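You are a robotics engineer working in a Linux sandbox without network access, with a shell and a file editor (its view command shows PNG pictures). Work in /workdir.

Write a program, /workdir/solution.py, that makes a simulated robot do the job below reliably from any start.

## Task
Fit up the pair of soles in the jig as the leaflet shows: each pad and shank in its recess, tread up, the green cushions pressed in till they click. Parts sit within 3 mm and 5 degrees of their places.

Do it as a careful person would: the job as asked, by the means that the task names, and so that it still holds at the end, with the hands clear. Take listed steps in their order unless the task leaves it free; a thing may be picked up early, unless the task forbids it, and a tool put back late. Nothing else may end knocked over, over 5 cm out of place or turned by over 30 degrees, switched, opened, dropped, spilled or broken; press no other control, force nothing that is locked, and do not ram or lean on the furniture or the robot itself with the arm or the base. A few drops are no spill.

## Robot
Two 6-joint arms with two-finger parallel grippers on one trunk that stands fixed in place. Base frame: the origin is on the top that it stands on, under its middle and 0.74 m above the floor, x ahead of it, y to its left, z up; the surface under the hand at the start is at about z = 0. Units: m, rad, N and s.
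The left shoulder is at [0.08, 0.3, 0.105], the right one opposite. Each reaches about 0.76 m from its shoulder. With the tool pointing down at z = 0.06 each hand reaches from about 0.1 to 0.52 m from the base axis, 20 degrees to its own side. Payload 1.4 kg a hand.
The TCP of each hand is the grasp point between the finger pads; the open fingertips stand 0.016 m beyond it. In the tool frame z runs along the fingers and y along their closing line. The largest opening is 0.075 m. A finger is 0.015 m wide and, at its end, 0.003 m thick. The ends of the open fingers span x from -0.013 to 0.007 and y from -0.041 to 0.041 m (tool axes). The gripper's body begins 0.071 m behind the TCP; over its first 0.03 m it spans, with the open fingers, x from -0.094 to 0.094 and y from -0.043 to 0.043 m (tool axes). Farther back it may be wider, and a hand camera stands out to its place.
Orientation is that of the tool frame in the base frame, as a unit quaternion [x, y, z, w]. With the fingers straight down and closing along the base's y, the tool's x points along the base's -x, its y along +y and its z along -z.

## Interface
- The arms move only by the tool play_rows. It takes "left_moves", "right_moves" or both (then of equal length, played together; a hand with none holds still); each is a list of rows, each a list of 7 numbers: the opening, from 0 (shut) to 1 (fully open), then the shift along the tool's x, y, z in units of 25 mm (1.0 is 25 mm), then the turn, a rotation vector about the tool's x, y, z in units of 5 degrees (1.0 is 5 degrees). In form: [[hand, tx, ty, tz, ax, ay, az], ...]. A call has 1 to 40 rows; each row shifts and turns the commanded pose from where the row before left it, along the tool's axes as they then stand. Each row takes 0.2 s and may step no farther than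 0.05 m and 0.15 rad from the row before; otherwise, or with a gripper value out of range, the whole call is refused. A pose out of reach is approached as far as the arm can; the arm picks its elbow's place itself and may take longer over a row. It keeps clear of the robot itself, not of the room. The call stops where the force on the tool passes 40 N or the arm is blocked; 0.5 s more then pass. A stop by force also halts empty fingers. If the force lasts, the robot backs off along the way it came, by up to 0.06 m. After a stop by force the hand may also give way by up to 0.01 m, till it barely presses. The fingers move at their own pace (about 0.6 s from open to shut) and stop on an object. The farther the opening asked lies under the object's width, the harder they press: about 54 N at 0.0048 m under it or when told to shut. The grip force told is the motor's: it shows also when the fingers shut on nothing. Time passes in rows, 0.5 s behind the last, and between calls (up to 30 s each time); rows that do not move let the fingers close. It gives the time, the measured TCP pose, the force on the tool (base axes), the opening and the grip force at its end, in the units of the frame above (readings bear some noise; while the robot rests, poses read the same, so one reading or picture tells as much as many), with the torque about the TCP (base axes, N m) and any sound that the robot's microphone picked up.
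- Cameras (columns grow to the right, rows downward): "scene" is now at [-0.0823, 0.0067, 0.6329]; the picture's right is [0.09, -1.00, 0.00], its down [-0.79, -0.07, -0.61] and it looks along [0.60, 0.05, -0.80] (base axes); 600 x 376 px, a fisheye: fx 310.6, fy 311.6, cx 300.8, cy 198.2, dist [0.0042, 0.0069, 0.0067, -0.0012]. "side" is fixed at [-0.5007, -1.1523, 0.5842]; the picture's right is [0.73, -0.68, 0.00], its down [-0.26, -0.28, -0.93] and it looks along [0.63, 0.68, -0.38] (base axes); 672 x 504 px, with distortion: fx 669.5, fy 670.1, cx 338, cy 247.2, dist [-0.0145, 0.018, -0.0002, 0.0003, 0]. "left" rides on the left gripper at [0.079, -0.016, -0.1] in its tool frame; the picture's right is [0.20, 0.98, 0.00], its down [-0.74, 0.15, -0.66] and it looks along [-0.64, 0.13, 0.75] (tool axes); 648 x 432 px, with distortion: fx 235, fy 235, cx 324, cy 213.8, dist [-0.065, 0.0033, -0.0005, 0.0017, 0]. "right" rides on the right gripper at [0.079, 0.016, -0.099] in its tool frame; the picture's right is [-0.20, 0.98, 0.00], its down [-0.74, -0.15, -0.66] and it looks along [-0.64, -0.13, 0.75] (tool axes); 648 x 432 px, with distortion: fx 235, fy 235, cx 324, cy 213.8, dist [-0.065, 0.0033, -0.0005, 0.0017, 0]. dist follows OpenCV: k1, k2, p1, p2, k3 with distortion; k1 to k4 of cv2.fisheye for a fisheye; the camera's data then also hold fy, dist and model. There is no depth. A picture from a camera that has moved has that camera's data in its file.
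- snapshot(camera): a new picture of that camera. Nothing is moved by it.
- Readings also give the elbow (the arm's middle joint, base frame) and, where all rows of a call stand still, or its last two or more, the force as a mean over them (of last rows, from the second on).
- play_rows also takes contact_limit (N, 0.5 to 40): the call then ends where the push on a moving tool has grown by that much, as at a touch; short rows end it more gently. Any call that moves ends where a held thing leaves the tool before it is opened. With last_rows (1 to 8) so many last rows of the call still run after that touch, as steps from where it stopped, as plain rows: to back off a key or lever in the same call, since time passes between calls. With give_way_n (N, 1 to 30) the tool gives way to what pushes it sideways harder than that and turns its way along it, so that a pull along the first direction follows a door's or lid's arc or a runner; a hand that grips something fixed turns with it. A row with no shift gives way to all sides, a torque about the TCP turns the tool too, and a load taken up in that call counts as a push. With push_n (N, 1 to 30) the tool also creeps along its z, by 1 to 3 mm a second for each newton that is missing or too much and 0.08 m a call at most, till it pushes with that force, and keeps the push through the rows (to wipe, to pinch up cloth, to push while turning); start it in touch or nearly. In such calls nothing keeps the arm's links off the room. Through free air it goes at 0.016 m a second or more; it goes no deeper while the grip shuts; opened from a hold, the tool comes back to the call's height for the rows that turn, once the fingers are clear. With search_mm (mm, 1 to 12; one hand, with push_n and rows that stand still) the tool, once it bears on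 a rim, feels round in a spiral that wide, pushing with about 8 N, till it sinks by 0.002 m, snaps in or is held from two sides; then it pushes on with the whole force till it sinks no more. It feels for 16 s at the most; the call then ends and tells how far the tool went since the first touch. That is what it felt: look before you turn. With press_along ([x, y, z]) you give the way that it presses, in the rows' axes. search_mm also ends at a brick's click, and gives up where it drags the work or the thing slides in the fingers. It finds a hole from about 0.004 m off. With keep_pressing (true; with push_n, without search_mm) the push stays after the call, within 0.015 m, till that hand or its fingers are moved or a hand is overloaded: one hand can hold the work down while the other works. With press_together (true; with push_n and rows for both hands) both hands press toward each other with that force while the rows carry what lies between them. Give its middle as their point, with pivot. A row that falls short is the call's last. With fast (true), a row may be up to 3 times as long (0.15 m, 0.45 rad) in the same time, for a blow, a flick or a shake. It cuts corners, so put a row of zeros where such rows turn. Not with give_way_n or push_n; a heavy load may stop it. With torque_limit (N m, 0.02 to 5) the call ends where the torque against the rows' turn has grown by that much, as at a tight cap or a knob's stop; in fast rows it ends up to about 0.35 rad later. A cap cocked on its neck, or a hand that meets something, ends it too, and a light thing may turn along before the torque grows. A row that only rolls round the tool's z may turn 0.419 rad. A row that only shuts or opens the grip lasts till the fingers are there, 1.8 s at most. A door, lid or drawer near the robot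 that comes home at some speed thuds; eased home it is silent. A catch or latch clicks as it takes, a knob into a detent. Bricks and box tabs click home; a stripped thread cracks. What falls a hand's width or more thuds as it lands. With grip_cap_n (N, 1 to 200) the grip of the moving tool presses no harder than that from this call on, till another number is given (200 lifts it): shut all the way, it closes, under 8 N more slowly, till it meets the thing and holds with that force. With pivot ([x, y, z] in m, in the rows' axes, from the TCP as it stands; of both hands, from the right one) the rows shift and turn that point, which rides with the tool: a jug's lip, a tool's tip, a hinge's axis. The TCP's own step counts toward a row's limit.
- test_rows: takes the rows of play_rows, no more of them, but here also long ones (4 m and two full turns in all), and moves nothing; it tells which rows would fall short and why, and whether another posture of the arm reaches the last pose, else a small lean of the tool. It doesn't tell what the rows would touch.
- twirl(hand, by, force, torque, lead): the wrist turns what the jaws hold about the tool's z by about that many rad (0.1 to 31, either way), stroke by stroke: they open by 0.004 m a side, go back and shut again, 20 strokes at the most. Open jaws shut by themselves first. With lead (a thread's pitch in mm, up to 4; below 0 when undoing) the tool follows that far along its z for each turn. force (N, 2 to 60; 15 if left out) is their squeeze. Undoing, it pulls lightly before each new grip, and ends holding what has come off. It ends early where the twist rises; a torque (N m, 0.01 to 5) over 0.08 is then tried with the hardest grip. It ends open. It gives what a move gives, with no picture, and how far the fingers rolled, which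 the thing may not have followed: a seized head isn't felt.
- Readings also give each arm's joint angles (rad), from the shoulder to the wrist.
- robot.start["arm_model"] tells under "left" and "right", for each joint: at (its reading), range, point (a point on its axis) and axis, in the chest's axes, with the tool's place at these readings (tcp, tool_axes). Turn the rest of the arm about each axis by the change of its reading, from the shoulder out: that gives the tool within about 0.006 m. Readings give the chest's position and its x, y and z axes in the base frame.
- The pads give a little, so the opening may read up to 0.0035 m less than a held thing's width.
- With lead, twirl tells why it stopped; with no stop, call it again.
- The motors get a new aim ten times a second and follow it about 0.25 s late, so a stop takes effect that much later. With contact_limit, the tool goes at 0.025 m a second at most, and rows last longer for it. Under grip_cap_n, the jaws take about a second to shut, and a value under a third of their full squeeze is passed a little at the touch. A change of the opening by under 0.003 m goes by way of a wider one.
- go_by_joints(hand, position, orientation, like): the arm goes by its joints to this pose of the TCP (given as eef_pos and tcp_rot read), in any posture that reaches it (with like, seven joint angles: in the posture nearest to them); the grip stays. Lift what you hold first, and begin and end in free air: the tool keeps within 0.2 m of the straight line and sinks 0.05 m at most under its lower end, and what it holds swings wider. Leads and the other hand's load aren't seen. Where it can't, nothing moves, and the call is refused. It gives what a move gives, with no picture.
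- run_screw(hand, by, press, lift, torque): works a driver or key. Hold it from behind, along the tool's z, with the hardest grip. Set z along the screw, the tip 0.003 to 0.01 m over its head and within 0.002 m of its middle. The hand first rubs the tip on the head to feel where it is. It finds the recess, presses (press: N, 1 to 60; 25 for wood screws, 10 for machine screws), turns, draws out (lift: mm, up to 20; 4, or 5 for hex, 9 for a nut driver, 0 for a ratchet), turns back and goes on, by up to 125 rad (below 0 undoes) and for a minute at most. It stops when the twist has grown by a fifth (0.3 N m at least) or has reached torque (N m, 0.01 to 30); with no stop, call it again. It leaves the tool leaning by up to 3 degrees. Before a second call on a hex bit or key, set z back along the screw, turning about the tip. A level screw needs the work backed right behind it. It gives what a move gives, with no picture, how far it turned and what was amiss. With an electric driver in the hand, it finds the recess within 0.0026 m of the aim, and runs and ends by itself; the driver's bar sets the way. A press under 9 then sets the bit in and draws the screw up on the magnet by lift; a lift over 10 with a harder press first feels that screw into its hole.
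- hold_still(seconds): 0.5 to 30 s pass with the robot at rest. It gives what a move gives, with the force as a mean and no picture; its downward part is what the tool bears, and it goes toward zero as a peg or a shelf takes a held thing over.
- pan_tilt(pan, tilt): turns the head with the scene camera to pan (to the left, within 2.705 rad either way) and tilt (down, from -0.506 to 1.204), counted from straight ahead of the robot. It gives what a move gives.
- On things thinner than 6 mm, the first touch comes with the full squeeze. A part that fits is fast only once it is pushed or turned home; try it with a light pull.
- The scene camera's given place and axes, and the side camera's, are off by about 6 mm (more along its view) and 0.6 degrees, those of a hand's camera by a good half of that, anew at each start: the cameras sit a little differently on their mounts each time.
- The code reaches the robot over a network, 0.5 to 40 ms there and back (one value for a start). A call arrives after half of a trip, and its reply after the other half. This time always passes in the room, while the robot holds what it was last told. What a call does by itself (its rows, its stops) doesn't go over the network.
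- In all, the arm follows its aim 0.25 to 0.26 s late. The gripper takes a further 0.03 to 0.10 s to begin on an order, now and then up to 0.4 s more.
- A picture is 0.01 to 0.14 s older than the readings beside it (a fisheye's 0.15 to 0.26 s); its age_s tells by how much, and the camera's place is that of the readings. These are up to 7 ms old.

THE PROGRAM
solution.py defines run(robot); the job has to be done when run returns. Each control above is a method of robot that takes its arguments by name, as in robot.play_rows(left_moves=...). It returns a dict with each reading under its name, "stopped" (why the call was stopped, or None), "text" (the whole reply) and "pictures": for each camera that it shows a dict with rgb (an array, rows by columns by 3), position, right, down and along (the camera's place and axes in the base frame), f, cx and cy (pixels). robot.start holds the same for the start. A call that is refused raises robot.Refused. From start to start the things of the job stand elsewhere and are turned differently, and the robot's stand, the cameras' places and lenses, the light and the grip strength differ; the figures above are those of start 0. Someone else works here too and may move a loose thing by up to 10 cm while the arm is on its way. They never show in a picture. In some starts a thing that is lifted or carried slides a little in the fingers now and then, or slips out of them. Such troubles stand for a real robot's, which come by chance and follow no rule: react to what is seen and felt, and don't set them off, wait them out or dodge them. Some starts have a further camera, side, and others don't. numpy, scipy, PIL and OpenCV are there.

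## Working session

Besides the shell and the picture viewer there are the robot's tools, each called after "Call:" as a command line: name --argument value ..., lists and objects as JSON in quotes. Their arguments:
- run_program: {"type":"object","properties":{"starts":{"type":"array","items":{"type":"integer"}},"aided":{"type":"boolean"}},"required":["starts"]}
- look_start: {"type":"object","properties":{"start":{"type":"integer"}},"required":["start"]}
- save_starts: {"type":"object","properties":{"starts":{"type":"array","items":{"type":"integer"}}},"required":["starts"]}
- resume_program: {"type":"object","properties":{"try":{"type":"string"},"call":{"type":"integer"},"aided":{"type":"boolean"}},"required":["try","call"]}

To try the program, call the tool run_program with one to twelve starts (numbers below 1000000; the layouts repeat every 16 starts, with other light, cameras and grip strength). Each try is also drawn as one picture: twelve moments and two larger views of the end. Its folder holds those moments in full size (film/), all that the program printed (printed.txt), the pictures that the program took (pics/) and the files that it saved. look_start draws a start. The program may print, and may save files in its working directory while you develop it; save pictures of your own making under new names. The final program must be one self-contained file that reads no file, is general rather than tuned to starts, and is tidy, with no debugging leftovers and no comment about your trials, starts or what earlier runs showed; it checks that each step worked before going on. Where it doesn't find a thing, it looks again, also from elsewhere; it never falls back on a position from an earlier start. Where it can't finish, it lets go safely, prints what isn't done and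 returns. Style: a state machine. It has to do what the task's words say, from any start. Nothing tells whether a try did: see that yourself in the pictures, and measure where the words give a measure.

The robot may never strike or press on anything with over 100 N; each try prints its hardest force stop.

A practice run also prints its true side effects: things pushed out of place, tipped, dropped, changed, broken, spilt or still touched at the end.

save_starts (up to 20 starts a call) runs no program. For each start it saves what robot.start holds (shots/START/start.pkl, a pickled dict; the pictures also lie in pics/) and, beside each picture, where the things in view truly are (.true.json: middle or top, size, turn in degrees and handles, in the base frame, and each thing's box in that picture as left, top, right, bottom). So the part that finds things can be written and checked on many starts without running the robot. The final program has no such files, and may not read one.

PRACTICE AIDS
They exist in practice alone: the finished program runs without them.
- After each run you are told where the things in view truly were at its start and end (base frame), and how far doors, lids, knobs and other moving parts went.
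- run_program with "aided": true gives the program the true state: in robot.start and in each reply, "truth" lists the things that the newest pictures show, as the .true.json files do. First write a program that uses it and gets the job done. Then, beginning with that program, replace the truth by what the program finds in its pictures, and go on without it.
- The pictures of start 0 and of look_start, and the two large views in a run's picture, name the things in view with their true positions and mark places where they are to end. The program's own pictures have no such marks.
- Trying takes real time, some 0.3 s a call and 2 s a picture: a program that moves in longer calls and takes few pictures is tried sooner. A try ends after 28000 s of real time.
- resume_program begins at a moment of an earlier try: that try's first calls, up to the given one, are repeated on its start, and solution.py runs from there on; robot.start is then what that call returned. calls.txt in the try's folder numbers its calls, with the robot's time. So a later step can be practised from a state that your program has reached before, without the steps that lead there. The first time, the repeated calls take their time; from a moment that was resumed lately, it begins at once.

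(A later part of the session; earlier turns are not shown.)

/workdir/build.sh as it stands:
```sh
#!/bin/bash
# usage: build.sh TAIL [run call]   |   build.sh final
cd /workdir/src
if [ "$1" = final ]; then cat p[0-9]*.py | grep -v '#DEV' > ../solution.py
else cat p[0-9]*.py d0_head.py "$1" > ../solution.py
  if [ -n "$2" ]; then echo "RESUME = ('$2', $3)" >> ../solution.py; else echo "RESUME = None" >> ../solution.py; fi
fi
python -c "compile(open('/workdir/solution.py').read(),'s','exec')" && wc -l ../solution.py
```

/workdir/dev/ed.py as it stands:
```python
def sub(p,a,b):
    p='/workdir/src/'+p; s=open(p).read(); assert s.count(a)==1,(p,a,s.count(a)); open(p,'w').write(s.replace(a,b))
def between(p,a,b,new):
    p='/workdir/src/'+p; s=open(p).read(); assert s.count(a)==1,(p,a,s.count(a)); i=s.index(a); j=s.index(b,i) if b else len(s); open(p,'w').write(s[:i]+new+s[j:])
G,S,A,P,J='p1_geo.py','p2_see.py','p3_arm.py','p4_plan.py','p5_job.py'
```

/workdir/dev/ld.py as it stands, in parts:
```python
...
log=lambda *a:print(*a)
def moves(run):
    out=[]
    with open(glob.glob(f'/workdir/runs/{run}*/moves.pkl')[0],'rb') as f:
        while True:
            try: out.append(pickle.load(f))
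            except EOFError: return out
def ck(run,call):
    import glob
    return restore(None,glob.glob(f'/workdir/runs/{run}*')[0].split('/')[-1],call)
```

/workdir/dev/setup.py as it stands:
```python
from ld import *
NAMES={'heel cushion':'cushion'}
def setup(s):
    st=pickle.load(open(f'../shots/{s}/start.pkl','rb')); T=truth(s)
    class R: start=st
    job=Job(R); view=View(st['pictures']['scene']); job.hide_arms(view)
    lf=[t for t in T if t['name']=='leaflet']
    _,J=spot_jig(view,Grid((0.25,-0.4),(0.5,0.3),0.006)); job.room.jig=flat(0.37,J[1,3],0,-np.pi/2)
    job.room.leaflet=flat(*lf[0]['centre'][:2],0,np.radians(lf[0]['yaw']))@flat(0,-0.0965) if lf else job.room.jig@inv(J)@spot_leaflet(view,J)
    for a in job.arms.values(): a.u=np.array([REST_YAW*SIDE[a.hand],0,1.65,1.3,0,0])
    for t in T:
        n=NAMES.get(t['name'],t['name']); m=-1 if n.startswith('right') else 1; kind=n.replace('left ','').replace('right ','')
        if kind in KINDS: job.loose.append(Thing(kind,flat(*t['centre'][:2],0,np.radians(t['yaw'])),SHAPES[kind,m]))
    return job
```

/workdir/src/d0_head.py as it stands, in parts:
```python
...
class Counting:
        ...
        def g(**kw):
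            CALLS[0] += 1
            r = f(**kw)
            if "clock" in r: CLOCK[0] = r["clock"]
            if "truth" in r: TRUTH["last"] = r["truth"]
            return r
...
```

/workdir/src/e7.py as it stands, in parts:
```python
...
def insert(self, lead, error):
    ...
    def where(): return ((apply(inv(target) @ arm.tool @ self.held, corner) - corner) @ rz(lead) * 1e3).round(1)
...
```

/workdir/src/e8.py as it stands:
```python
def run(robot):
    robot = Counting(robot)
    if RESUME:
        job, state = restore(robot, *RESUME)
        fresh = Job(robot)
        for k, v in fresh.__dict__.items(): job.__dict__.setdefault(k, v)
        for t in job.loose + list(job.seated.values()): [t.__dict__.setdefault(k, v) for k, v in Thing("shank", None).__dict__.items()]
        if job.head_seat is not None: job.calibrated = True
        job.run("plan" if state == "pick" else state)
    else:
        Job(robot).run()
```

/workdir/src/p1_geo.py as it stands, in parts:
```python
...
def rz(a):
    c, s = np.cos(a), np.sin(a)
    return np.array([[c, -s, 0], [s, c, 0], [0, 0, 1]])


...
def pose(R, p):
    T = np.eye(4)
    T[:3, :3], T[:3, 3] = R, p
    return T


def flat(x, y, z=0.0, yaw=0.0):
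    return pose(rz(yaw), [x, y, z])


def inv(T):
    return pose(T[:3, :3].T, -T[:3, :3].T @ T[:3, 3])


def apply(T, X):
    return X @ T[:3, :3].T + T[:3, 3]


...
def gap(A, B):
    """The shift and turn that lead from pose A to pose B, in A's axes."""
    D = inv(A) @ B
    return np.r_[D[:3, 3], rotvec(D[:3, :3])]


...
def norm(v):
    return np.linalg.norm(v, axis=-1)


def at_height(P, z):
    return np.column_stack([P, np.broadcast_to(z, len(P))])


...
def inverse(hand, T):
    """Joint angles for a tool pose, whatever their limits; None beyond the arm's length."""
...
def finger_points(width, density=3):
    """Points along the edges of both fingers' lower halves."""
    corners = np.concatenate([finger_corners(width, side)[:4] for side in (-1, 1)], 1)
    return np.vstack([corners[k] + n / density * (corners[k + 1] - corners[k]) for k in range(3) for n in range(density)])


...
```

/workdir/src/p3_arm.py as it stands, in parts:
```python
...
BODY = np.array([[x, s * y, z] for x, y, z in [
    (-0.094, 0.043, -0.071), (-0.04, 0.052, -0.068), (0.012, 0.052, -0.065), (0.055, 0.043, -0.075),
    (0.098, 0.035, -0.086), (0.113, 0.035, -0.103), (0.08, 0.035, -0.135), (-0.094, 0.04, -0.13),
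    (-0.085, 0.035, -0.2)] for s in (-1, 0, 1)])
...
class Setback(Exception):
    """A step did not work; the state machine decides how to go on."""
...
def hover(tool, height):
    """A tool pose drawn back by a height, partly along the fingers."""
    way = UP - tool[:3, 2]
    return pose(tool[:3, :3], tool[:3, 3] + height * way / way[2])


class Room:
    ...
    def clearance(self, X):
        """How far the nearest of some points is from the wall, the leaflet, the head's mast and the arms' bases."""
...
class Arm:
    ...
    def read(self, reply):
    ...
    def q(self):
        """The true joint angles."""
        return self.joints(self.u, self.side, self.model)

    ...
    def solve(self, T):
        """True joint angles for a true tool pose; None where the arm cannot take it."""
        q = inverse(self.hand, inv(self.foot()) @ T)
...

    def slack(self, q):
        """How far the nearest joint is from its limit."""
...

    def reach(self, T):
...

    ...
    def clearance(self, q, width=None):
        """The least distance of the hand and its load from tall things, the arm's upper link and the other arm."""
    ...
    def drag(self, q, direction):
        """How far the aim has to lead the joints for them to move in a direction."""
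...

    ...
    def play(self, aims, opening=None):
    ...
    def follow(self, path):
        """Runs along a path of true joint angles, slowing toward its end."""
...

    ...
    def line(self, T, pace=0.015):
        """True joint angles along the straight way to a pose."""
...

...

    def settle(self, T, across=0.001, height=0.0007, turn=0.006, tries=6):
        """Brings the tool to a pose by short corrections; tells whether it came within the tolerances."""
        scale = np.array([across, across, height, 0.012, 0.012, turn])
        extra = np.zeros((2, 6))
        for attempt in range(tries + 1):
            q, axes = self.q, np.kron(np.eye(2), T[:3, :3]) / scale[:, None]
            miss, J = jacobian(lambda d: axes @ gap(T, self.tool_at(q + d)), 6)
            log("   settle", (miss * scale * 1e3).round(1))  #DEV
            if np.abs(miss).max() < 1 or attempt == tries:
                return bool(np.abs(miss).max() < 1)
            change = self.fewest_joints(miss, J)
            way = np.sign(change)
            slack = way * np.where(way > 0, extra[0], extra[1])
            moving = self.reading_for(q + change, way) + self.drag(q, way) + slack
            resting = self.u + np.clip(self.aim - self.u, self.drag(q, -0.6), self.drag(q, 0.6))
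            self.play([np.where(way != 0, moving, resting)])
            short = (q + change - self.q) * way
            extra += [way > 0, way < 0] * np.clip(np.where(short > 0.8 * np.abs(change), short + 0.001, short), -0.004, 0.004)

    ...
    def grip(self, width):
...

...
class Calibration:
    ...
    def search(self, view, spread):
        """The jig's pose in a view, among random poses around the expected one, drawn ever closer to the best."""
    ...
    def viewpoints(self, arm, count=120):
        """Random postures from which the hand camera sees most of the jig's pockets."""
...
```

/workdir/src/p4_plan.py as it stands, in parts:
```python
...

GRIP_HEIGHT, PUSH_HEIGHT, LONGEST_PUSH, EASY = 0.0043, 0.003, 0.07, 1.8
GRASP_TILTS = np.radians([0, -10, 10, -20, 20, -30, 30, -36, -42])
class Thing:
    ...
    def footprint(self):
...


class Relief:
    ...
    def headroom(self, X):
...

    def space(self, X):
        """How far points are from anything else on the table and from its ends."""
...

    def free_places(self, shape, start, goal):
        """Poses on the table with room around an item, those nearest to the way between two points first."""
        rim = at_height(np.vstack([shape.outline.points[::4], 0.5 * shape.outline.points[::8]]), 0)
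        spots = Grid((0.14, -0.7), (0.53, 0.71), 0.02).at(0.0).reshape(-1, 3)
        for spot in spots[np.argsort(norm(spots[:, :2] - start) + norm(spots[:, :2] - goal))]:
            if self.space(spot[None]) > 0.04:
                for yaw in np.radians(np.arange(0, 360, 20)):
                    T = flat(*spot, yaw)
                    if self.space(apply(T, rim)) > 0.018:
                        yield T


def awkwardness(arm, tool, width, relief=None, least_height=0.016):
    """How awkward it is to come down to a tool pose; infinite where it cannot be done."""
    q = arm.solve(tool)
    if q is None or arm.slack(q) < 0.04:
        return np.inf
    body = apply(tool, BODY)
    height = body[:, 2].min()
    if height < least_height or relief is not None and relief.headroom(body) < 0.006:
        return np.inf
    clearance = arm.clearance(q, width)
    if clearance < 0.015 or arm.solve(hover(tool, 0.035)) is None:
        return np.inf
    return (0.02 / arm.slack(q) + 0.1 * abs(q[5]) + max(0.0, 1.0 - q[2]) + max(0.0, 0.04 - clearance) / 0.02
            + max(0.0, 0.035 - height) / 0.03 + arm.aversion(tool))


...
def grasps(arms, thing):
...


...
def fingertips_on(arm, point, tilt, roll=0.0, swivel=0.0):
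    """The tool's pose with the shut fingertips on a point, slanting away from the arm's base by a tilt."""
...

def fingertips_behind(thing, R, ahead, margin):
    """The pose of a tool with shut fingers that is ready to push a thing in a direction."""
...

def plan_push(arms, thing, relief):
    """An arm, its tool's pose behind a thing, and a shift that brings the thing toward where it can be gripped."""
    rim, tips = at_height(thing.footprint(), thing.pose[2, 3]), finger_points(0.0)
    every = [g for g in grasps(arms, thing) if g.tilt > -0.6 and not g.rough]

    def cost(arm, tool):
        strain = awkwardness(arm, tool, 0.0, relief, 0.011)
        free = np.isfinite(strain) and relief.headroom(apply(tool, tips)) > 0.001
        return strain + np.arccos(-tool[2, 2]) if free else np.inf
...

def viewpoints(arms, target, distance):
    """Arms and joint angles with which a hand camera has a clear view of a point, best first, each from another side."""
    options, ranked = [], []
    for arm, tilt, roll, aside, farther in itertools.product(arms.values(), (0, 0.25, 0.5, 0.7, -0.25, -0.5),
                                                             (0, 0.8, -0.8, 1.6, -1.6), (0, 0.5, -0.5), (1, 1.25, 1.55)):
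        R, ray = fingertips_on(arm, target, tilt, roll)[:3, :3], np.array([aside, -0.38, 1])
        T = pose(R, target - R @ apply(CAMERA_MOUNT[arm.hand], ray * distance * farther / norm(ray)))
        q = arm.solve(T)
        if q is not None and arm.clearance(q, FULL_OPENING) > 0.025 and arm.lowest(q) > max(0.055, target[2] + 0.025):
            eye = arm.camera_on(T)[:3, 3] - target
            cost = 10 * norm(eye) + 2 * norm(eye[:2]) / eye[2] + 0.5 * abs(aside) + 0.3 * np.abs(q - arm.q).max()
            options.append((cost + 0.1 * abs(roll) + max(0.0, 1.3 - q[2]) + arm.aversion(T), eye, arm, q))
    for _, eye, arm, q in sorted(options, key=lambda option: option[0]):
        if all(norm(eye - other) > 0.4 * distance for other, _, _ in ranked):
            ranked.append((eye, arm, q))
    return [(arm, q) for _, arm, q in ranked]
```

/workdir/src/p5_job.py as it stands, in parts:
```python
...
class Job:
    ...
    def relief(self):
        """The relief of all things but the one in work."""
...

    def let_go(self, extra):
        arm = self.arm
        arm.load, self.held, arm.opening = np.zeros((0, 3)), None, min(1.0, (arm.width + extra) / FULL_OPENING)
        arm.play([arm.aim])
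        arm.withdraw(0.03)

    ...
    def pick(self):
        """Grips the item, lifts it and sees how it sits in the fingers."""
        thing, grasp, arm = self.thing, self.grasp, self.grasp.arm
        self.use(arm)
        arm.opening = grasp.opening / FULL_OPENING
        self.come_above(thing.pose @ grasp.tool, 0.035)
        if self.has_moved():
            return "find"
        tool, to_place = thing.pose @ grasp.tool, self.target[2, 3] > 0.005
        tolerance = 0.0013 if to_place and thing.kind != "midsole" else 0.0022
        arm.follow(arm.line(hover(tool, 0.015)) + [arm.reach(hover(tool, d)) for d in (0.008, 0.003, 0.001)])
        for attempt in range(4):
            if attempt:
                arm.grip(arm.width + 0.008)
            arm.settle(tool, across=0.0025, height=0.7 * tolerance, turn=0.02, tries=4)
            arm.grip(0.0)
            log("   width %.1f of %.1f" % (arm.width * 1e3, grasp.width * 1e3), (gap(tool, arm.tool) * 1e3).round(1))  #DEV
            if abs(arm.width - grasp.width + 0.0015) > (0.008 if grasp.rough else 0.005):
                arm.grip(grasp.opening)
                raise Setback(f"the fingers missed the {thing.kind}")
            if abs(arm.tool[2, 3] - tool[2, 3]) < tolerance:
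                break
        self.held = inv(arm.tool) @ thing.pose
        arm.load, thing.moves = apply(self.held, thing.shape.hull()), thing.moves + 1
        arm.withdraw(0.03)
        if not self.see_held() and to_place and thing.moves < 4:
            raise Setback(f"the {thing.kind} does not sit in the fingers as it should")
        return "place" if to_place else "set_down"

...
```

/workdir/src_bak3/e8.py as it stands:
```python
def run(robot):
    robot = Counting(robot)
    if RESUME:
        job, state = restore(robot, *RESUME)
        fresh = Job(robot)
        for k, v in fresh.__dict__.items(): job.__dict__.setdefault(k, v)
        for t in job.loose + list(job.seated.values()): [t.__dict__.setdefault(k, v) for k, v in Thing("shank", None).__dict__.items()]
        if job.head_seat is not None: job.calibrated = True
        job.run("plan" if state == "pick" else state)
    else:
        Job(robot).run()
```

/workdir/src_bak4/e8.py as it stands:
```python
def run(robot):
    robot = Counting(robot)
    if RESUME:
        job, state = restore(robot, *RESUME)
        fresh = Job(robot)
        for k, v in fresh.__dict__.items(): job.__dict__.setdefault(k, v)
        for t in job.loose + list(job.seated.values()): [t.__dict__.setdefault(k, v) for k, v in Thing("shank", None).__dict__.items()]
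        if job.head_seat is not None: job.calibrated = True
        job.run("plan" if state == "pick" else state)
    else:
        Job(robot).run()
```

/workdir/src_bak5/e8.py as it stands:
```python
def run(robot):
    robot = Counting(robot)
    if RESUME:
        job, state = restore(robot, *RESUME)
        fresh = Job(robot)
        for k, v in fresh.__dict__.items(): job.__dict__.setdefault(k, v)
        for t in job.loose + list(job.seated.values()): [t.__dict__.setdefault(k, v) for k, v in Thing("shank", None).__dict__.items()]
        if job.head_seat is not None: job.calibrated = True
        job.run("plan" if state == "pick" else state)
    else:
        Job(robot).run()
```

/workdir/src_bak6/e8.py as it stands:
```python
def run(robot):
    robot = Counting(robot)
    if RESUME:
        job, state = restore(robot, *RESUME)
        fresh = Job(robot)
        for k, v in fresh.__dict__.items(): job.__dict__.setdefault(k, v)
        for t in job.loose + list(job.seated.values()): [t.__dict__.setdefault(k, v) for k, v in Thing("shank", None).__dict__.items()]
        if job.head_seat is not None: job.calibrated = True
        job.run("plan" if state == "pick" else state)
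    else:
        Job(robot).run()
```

```bash
cd /workdir/dev; cat > /tmp/e.py <<'E'
import sys; sys.path.insert(0,'/workdir/dev')
from ed import *
between(P,'def plan_push(','def viewpoints(arms','''def pushes(arms, thing, relief, bearable):
    """Ways to push a thing toward where it can be gripped with bearable strain, as (cost, arm, tool pose, shift)."""
    rim, tips = at_height(thing.footprint(), thing.pose[2, 3]), finger_points(0.0)
    every = [g for g in grasps(arms, thing) if 2 * abs(g.tilt) + g.rough < bearable - 0.6]

    def cost(arm, tool):
        strain = awkwardness(arm, tool, 0.0, relief, 0.011, 0.015 if bearable == EASY else 0.008)
        free = np.isfinite(strain) and relief.headroom(apply(tool, tips)) > 0.001
        return strain + np.arccos(-tool[2, 2]) if free else np.inf

    def way_to_go(ahead):
        """How far the thing must go in a direction to lie well within the room where it can be gripped."""
        within = False
        for distance in np.arange(0.02, 0.3, 0.02):
            near = distance < LONGEST_PUSH + 0.02
            if near and relief.space(rim + distance * ahead) <= 0:
                break
            T = flat(*(distance * ahead)) @ thing.pose
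            before, within = within, T[0, 3] > 0.11 and any(g.strain(T, relief if near else None) < bearable for g in every)
            if before and within:
                return distance
        return None

    stances = [(arm, fingertips_on(arm, thing.top, tilt, roll, swivel)) for arm in arms.values()
               for tilt in (0.19, -0.2, -0.45, 0.45, 0.7, 0.8, 0.87, 0.93) for roll in (0, 0.8, -0.8, 1.57, -1.57, 1.8, -1.8)
               for swivel in (0, 0.2, -0.2)]
    stances = [(arm, tool[:3, :3]) for arm, tool in stances if arm.solve(tool) is not None]
    ways = [(way_to_go(ahead), ahead) for ahead in (rz(bearing)[:, 0] for bearing in np.radians(np.arange(0, 360, 15)))]
    options = []
    for distance, ahead in sorted((way for way in ways if way[0]), key=lambda way: way[0]):
        for (arm, R), margin in itertools.product(stances, (0.006, 0.001, -0.003)):
            tool, shift = fingertips_behind(thing, R, ahead, margin), (min(distance, LONGEST_PUSH) + margin) * ahead
            first = cost(arm, tool)
            if np.isfinite(first) and all(np.isfinite(cost(arm, flat(*(k * shift)) @ tool)) for k in (1, 0.67, 0.33)):
                options.append((first + 15 * distance - 150 * margin, arm, tool, shift))
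        if len(options) > 60:
            break
    return sorted(options, key=lambda option: option[0])


def plan_push(arms, thing, relief):
    """An arm, its tool's pose behind a thing, and a shift that brings the thing toward where it can be gripped."""
    options = pushes(arms, thing, relief, EASY) or pushes(arms, thing, relief, HARD)
    if not options:
        raise Setback(f"neither arm can get at the {thing.shape.name}")
    return options[(thing.setbacks + thing.pushes // 4) % len(options)][1:]


''')
sub(P,'LONGEST_PUSH, EASY = 0.0043, 0.003, 0.07, 1.8','LONGEST_PUSH, EASY, HARD = 0.0043, 0.003, 0.07, 1.8, 6.0')
sub(P,'relief=None, least_height=0.016):','relief=None, least_height=0.016, least_clearance=0.015):')
sub(P,'if clearance < 0.015 or','if clearance < least_clearance or')
E
python /tmp/e.py; cat > t_bad2.py <<'E'
from setup import *
import ld
ld.log=lambda *a:None; log=ld.log
bad=pickle.load(open('/tmp/bad1.pkl','rb'))+pickle.load(open('/tmp/bad2.pkl','rb'))
bad.append((3,'outer pad',1,flat(0.681,0.458),flat(0.726,0.413,0,np.radians(76))))
for s,kind,m,home,T in bad[int(sys.argv[1])::2]:
    job=setup(s); thing=min(job.loose,key=lambda t:norm(t.xy-home[:2,3])); job.loose=[t for t in job.loose if t.kind!='midsole']; thing.pose=T; job.thing=thing; R=job.relief(); sh=thing.shape
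    G=grasps(job.arms,thing); txt=''; t0=time.time()
    for m in range(6):
        if any(np.isfinite(g.strain(thing.pose,R)) for g in G): txt+=' OK'; break
        try:
            arm,tool,shift=plan_push(job.arms,thing,R); thing.pose=flat(*(0.7*shift))@thing.pose; txt+=' push%s'%shift[:2].round(3)
        except Setback as e: txt+=' FAIL'; break
    print(s,sh.name,T[:2,3].round(3),txt,round(time.time()-t0),flush=True)
E
(OMP_NUM_THREADS=1 python t_bad2.py 0 > /tmp/m1.txt 2>&1 &) ; OMP_NUM_THREADS=1 python t_bad2.py 1 > /tmp/m2.txt 2>&1; sleep 20; cat /tmp/m1.txt /tmp/m2.txt
```

```text
0 left heel pad [ 0.123 -0.338]  FAIL 35
3 left outer pad [0.67  0.385]  FAIL 13
6 left heel pad [ 0.671 -0.723]  FAIL 6
9 left toe pad [ 0.58  -0.802]  FAIL 8
12 left cushion [ 0.606 -0.549]  FAIL 19
12 left shank [ 0.701 -0.741]  FAIL 9
15 left inner pad [ 0.656 -0.353]  FAIL 16
2 left heel pad [ 0.683 -0.349]  FAIL 9
4 left inner pad [ 0.698 -0.632]  FAIL 10
6 left heel pad [ 0.631 -0.744]  FAIL 8
10 right outer pad [ 0.141 -0.276]  push[ 0.02  -0.073] push[0.038 0.066] OK 57
12 left shank [ 0.687 -0.702]  FAIL 9
13 left inner pad [ 0.716 -0.421]  push[-0.017  0.064] OK 11
3 left outer pad [0.726 0.413]  FAIL 10
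```

```bash
cd /workdir/dev; cat > /tmp/e.py <<'E'
import sys; sys.path.insert(0,'/workdir/dev')
from ed import *
sub(P,'''               for swivel in (0, 0.2, -0.2)]''','''               for swivel in ((0, 0.2, -0.2) if bearable == EASY else np.arange(-0.75, 0.8, 0.15))]''')
E
python /tmp/e.py; (OMP_NUM_THREADS=1 python t_bad2.py 0 > /tmp/m1.txt 2>&1 &) ; OMP_NUM_THREADS=1 python t_bad2.py 1 > /tmp/m2.txt 2>&1; sleep 30; cat /tmp/m1.txt /tmp/m2.txt; cat > t_bad3.py <<'E'
from setup import *
import collections
job=setup(3); thing=min(job.loose,key=lambda t:norm(t.xy-[0.681,0.458])); job.loose=[t for t in job.loose if t.kind!='midsole']; thing.pose=flat(0.726,0.413,0,np.radians(76)); job.thing=thing; R=job.relief()
arm=job.arms['left']; print(job.room.leaflet[:2,3])
G=grasps(job.arms,thing)
for b in range(90,300,15):
    ahead=rz(np.radians(b))[:,0]
    st=[min(g.strain(flat(*(d*ahead))@thing.pose,R) for g in G) for d in (0.02,0.04,0.06,0.08,0.1,0.14)]
    best=(-9,None)
    for tilt in (0.7,0.8,0.87,0.93):
      for roll in (0, 0.8, -0.8, 1.57, -1.57, 1.8, -1.8):
        for sw in np.arange(-0.75,0.8,0.15):
            Rr=fingertips_on(arm,thing.top,tilt,roll,sw)[:3,:3]; tool=fingertips_behind(thing,Rr,ahead,0.001); q=inverse('left',tool)
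            if q is None: continue
            v=np.array([arm.slack(q)/0.04,apply(tool,BODY)[:,2].min()/0.011,arm.clearance(q,0.0)/0.008,2*(arm.solve(hover(tool,0.035)) is not None)])
            if v.min()>best[0]: best=(v.min(),tilt,roll,round(sw,2),v.round(1))
    print(b,np.round(st,1),best)
E
python t_bad3.py
```

```text
0 left heel pad [ 0.123 -0.338]  FAIL 58
3 left outer pad [0.67  0.385]  push[0.033 0.033] OK 12
6 left heel pad [ 0.671 -0.723]  FAIL 5
9 left toe pad [ 0.58  -0.802]  FAIL 7
12 left cushion [ 0.606 -0.549]  push[-0.061 -0.036] OK 24
12 left shank [ 0.701 -0.741]  FAIL 8
15 left inner pad [ 0.656 -0.353]  push[-0.073  0.02 ] push[-0.067  0.   ] OK 32
2 left heel pad [ 0.683 -0.349]  FAIL 11
4 left inner pad [ 0.698 -0.632]  push[-0.058 -0.034] push[-0.076  0.   ] push[-0.038  0.066] OK 16
6 left heel pad [ 0.631 -0.744]  FAIL 8
10 right outer pad [ 0.141 -0.276]  push[ 0.02  -0.073] push[0.038 0.066] OK 86
12 left shank [ 0.687 -0.702]  FAIL 11
13 left inner pad [ 0.716 -0.421]  push[-0.017  0.064] OK 12
3 left outer pad [0.726 0.413]  FAIL 12
   leaflet 0.676795
[0.571 0.12 ]
90 [inf inf inf inf inf inf] (np.float64(-0.20818964184137334), 0.87, 0, np.float64(-0.3), array([ 2.7, -0.2,  1.3,  2. ]))
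105 [inf inf inf inf inf inf] (np.float64(-0.20818964184137334), 0.87, 0, np.float64(-0.15), array([ 2. , -0.2,  0.3,  2. ]))
120 [inf inf inf inf inf inf] (np.float64(-0.9953908973300801), 0.93, 0.8, np.float64(-0.75), array([ 0.7, -0.6, -1. ,  2. ]))
135 [inf inf 3.6 3.4 2.5 2.3] (np.float64(-1.081086760045496), 0.93, 0, np.float64(-0.15), array([-0.1, -1.1, -0.6,  2. ]))
150 [inf 3.7 2.6 2.3 1.8 1.5] (np.float64(-1.0445620618693001), 0.87, 1.57, np.float64(-0.6), array([-0.3,  1.6, -1. ,  0. ]))
165 [inf 3.6 2.3 1.8 1.5 1.1] (np.float64(-1.553894255529195), 0.87, 1.57, np.float64(-0.6), array([-0.6,  1.6, -1.6,  0. ]))
180 [inf 3.1 2.6 2.1 2.  1.7] (np.float64(-1.6559466140149137), 0.8, 1.57, np.float64(-0.45), array([-0.3,  2.2, -1.7,  2. ]))
195 [inf 3.5 3.4 inf inf inf] (np.float64(-1.3634306294626752), 0.8, 1.57, np.float64(-0.15), array([ 0.6,  2.2, -1.4,  2. ]))
210 [inf inf inf inf inf inf] (np.float64(-0.6642101194659772), 0.93, 0.8, np.float64(-0.45), array([ 1.1, -0.6, -0.7,  2. ]))
225 [inf inf inf inf inf inf] (np.float64(-0.2674751368658511), 0.87, 0.8, np.float64(-0.15), array([ 0.4,  0.2, -0.3,  2. ]))
240 [inf inf inf inf inf inf] (np.float64(0.5582827994042167), 0.8, 1.57, np.float64(-0.15), array([6.2, 2.2, 0.6, 2. ]))
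255 [inf inf inf inf inf inf] (np.float64(1.7211253138039173), 0.8, 1.57, np.float64(-0.15), array([7.9, 2.2, 1.7, 2. ]))
270 [inf inf inf inf inf inf] (np.float64(2.0), 0.7, 1.57, np.float64(-0.3), array([4.1, 3. , 2.8, 2. ]))
285 [inf inf inf inf inf inf] (np.float64(2.0), 0.7, 1.57, np.float64(-0.3), array([4.1, 3. , 2.6, 2. ]))
```

```bash
cd /workdir/dev; cat > w26.py <<'E'
from ld import *
rows=[]
for r in glob.glob('/workdir/runs/030*')+glob.glob('/workdir/runs/028*'):
    M=moves(r.split('/')[-1]); prev=None
    for m in M:
        h,tag,u0,a0,aims,n,u1,f=m
        if tag=='pick' and n==1 and np.allclose(a0,aims[-1]) and prev is not None and not (prev[5]==1 and np.allclose(prev[3],prev[4][-1])):
            rows.append(np.r_[a0-u0,u1-u0,u0-prev[2],u0,prev[5]])
        prev=m
A=np.array(rows); print(len(A))
for j in range(6):
    lag,du,pd=A[:,j]*1e3,A[:,6+j]*1e3,A[:,12+j]*1e3
    s=np.sign(lag); out=[]
    for lo,hi in ((0,4),(4,8),(8,11),(11,14),(14,18),(18,24),(24,50)):
        k=(np.abs(lag)>=lo)&(np.abs(lag)<hi)
        if k.sum()>3: out.append('%d-%d n%d %.1f±%.1f'%(lo,hi,k.sum(),(du*s)[k].mean(),(du*s)[k].std()))
    print(j,' | '.join(out))
E
python w26.py
```

```text
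391
0 0-4 n106 -0.0±0.6 | 4-8 n236 0.5±0.8 | 8-11 n41 1.2±0.9
1 4-8 n14 0.3±0.7 | 8-11 n45 0.1±0.6 | 11-14 n89 0.0±1.1 | 14-18 n82 0.3±0.6 | 18-24 n112 0.5±0.9 | 24-50 n46 2.3±3.0
2 0-4 n12 1.3±2.3 | 4-8 n37 0.3±1.0 | 8-11 n53 0.9±1.2 | 11-14 n101 1.1±1.4 | 14-18 n104 1.6±2.0 | 18-24 n68 2.6±3.7 | 24-50 n16 7.9±9.1
3 0-4 n7 0.7±1.2 | 4-8 n18 1.2±1.7 | 8-11 n51 1.7±1.6 | 11-14 n108 3.6±2.6 | 14-18 n151 3.8±2.3 | 18-24 n54 5.4±3.9
4 4-8 n59 0.3±1.7 | 8-11 n136 0.7±1.6 | 11-14 n115 1.8±1.9 | 14-18 n71 3.6±2.0 | 18-24 n7 5.2±1.2
5 0-4 n9 -0.2±1.1 | 4-8 n69 0.2±1.2 | 8-11 n128 1.3±1.5 | 11-14 n108 3.3±2.2 | 14-18 n70 5.0±2.6 | 18-24 n7 6.9±2.3
```

```bash
cd /workdir/dev; cat > w27.py <<'E'
from ld import *
import re
rows=[]
for d in sorted(glob.glob('/workdir/runs/028*')+glob.glob('/workdir/runs/03*')):
    L=open(d+'/log.txt').read().split('\n'); cur=None
    for l in L:
        m=re.search(r'CK (\d+) (\w+)',l)
        if m:
            if cur and cur['w']: rows.append(cur)
            cur=dict(run=d.split('/')[-1],call=int(m[1]),s=[],w=[]) if m[2]=='pick' else None
        if cur:
            m=re.search(r'settle \[(.*?)\]',l)
            if m: cur['s'].append(np.array(m[1].split(),float))
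            m=re.search(r'width ([\d.]+) of ([\d.]+) \[(.*?)\]',l)
            if m: cur['w'].append(np.array(m[3].split(),float))
A=[]
for r in rows:
    job,st=ck(r['run'],r['call']); g=job.grasp; q=g.arm.solve(job.thing.pose@g.tool)
    A.append([q[2],g.tilt,job.target[2,3]>0.005,len(r['s']),len(r['w']),abs(r['w'][0][2]),abs(r['s'][0][2]),job.thing.moves])
A=np.array(A)
for tp in (1,0):
  for lo,hi in ((0.5,0.9),(0.9,1.1),(1.1,1.3),(1.3,1.6),(1.6,2),(2,3)):
    k=(A[:,0]>=lo)&(A[:,0]<hi)&(A[:,2]==tp)
    if k.sum(): print(tp,lo,hi,'n',k.sum(),'of them regrasps',int((A[k,7]>0).sum()),'settles %.1f grips %.2f dz %.2f first %.2f tilt %.2f'%(A[k,3].mean(),A[k,4].mean(),A[k,5].mean(),A[k,6].mean(),np.abs(A[k,1]).mean()))
E
python w27.py
```

```text
1 0.9 1.1 n 44 of them regrasps 20 settles 2.9 grips 1.32 dz 0.92 first 1.17 tilt 0.12
1 1.1 1.3 n 30 of them regrasps 19 settles 2.8 grips 1.20 dz 0.88 first 1.05 tilt 0.05
1 1.3 1.6 n 45 of them regrasps 26 settles 1.7 grips 1.07 dz 0.62 first 0.69 tilt 0.05
1 1.6 2 n 71 of them regrasps 26 settles 1.5 grips 1.03 dz 0.47 first 0.79 tilt 0.06
1 2 3 n 55 of them regrasps 18 settles 1.6 grips 1.04 dz 0.46 first 0.92 tilt 0.11
0 0.5 0.9 n 18 of them regrasps 0 settles 3.5 grips 1.56 dz 1.26 first 2.01 tilt 0.50
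0 0.9 1.1 n 26 of them regrasps 0 settles 1.7 grips 1.12 dz 0.94 first 1.03 tilt 0.29
0 1.1 1.3 n 12 of them regrasps 0 settles 1.1 grips 1.00 dz 0.70 first 0.85 tilt 0.22
0 1.3 1.6 n 16 of them regrasps 0 settles 1.2 grips 1.00 dz 0.59 first 0.76 tilt 0.07
0 1.6 2 n 14 of them regrasps 0 settles 1.1 grips 1.00 dz 0.56 first 0.57 tilt 0.08
0 2 3 n 21 of them regrasps 0 settles 1.0 grips 1.00 dz 0.45 first 0.78 tilt 0.11
```

```bash
cd /workdir/dev; cat > /tmp/e.py <<'E'
import sys; sys.path.insert(0,'/workdir/dev')
from ed import *
sub(P,'max(0.0, 1.0 - q[2]) + max(0.0, 0.04 - clearance)','max(0.0, 1.4 - q[2]) + max(0.0, 0.04 - clearance)')
sub(P,'''those nearest to the way between two points first."""''','''the handiest on the way between two points first."""''')
sub(P,'''np.argsort(norm(spots[:, :2] - start) + norm(spots[:, :2] - goal))''','''np.argsort(norm(spots[:, :2] - start) + norm(spots[:, :2] - goal) + np.abs(spots[:, 0] - 0.3))''')
sub(A,'''            resting = self.u + np.clip(self.aim - self.u, self.drag(q, -0.6), self.drag(q, 0.6))
            self.play([np.where(way != 0, moving, resting)])''','''            self.play([np.where(way != 0, moving, self.resting(0.6))])''')
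sub(A,'''    def settle(self, T,''','''    def resting(self, share):
        """An aim that leads no joint by more than a share of what would move it, so that none creeps on."""
        return self.u + np.clip(self.aim - self.u, self.drag(self.q, -share), self.drag(self.q, share))

    def settle(self, T,''')
between(J,'''        tool, to_place = thing.pose @ grasp.tool, self.target[2, 3] > 0.005''','''        self.held = inv(arm.tool) @ thing.pose
        arm.load, thing.moves''','''        tool, to_place = thing.pose @ grasp.tool, self.target[2, 3] > 0.005
        tolerance = 0.0013 if to_place and thing.kind != "midsole" else 0.0022
        arm.follow(arm.line(hover(tool, 0.015)) + [arm.reach(hover(tool, d)) for d in (0.008, 0.003, 0.001)])
        if self.shut_on(tolerance) > 1.6 * tolerance:
            arm.grip(grasp.opening)
            self.shut_on(tolerance)
''')
sub(J,'''    def let_go(self, extra):''','''    def shut_on(self, tolerance):
        """Brings the open fingers to rest around the item and shuts them; tells by how much they miss their height."""
        thing, grasp, arm = self.thing, self.grasp, self.arm
        tool = thing.pose @ grasp.tool
        for _ in range(2):
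            arm.settle(tool, across=0.0025, height=0.8 * tolerance, turn=0.02, tries=3)
            arm.play([arm.resting(0.4)])
            log("   rest", ((arm.tool - tool)[:3, 3] * 1e3).round(1))  #DEV
            if abs(arm.tool[2, 3] - tool[2, 3]) < tolerance:
                break
        arm.grip(0.0)
        log("   width %.1f of %.1f" % (arm.width * 1e3, grasp.width * 1e3), (gap(tool, arm.tool) * 1e3).round(1))  #DEV
        if abs(arm.width - grasp.width + 0.0015) > (0.008 if grasp.rough else 0.005):
            arm.grip(grasp.opening)
            raise Setback(f"the fingers missed the {thing.kind}")
        thing.pose = flat(*(gap(tool, arm.tool)[1] * tool[:2, 1])) @ thing.pose
        return abs(arm.tool[2, 3] - tool[2, 3])

    def let_go(self, extra):''')
E
python /tmp/e.py; sed -n '/def pick(self)/,/def see_held/p' ../src/p5_job.py; grep -h " held " ../runs/030*/log.txt | python -c "
import sys,re,numpy as np
A=np.array([[float(m[1])]+list(map(float,m[2].split())) for l in sys.stdin for m in [re.search(r'held ([\d.]+) [\d.]+ \d+ \[(.*?)\]',l)]]); print(np.percentile(A[:,0],[1,5,25,50]),np.percentile(np.abs(A[:,1:]),[50,90,99],axis=0).round(1))"
```

```text
    def pick(self):
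        """Grips the item, lifts it and sees how it sits in the fingers."""
        thing, grasp, arm = self.thing, self.grasp, self.grasp.arm
        self.use(arm)
        arm.opening = grasp.opening / FULL_OPENING
        self.come_above(thing.pose @ grasp.tool, 0.035)
        if self.has_moved():
            return "find"
        tool, to_place = thing.pose @ grasp.tool, self.target[2, 3] > 0.005
        tolerance = 0.0013 if to_place and thing.kind != "midsole" else 0.0022
        arm.follow(arm.line(hover(tool, 0.015)) + [arm.reach(hover(tool, d)) for d in (0.008, 0.003, 0.001)])
        if self.shut_on(tolerance) > 1.6 * tolerance:
            arm.grip(grasp.opening)
            self.shut_on(tolerance)
        self.held = inv(arm.tool) @ thing.pose
        arm.load, thing.moves = apply(self.held, thing.shape.hull()), thing.moves + 1
        arm.withdraw(0.03)
        if not self.see_held() and to_place and thing.moves < 4:
            raise Setback(f"the {thing.kind} does not sit in the fingers as it should")
        return "place" if to_place else "set_down"

    def see_held(self):
[0.5217 0.61   0.7425 0.825 ] [[4.000e-01 4.000e-01 0.000e+00 0.000e+00 0.000e+00 5.500e+00]
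 [1.200e+00 1.200e+00 1.000e-01 4.000e-01 1.400e+00 2.190e+01]
 [4.300e+00 2.500e+00 3.000e-01 1.800e+00 3.400e+00 1.425e+02]]
```

```bash
cd /workdir; ./build.sh e8.py; df -h /workdir | tail -1; du -sh runs
```

```text
2198 ../solution.py
/dev/vda        252G  6.5G   75G   9% /
4.9G	runs
```

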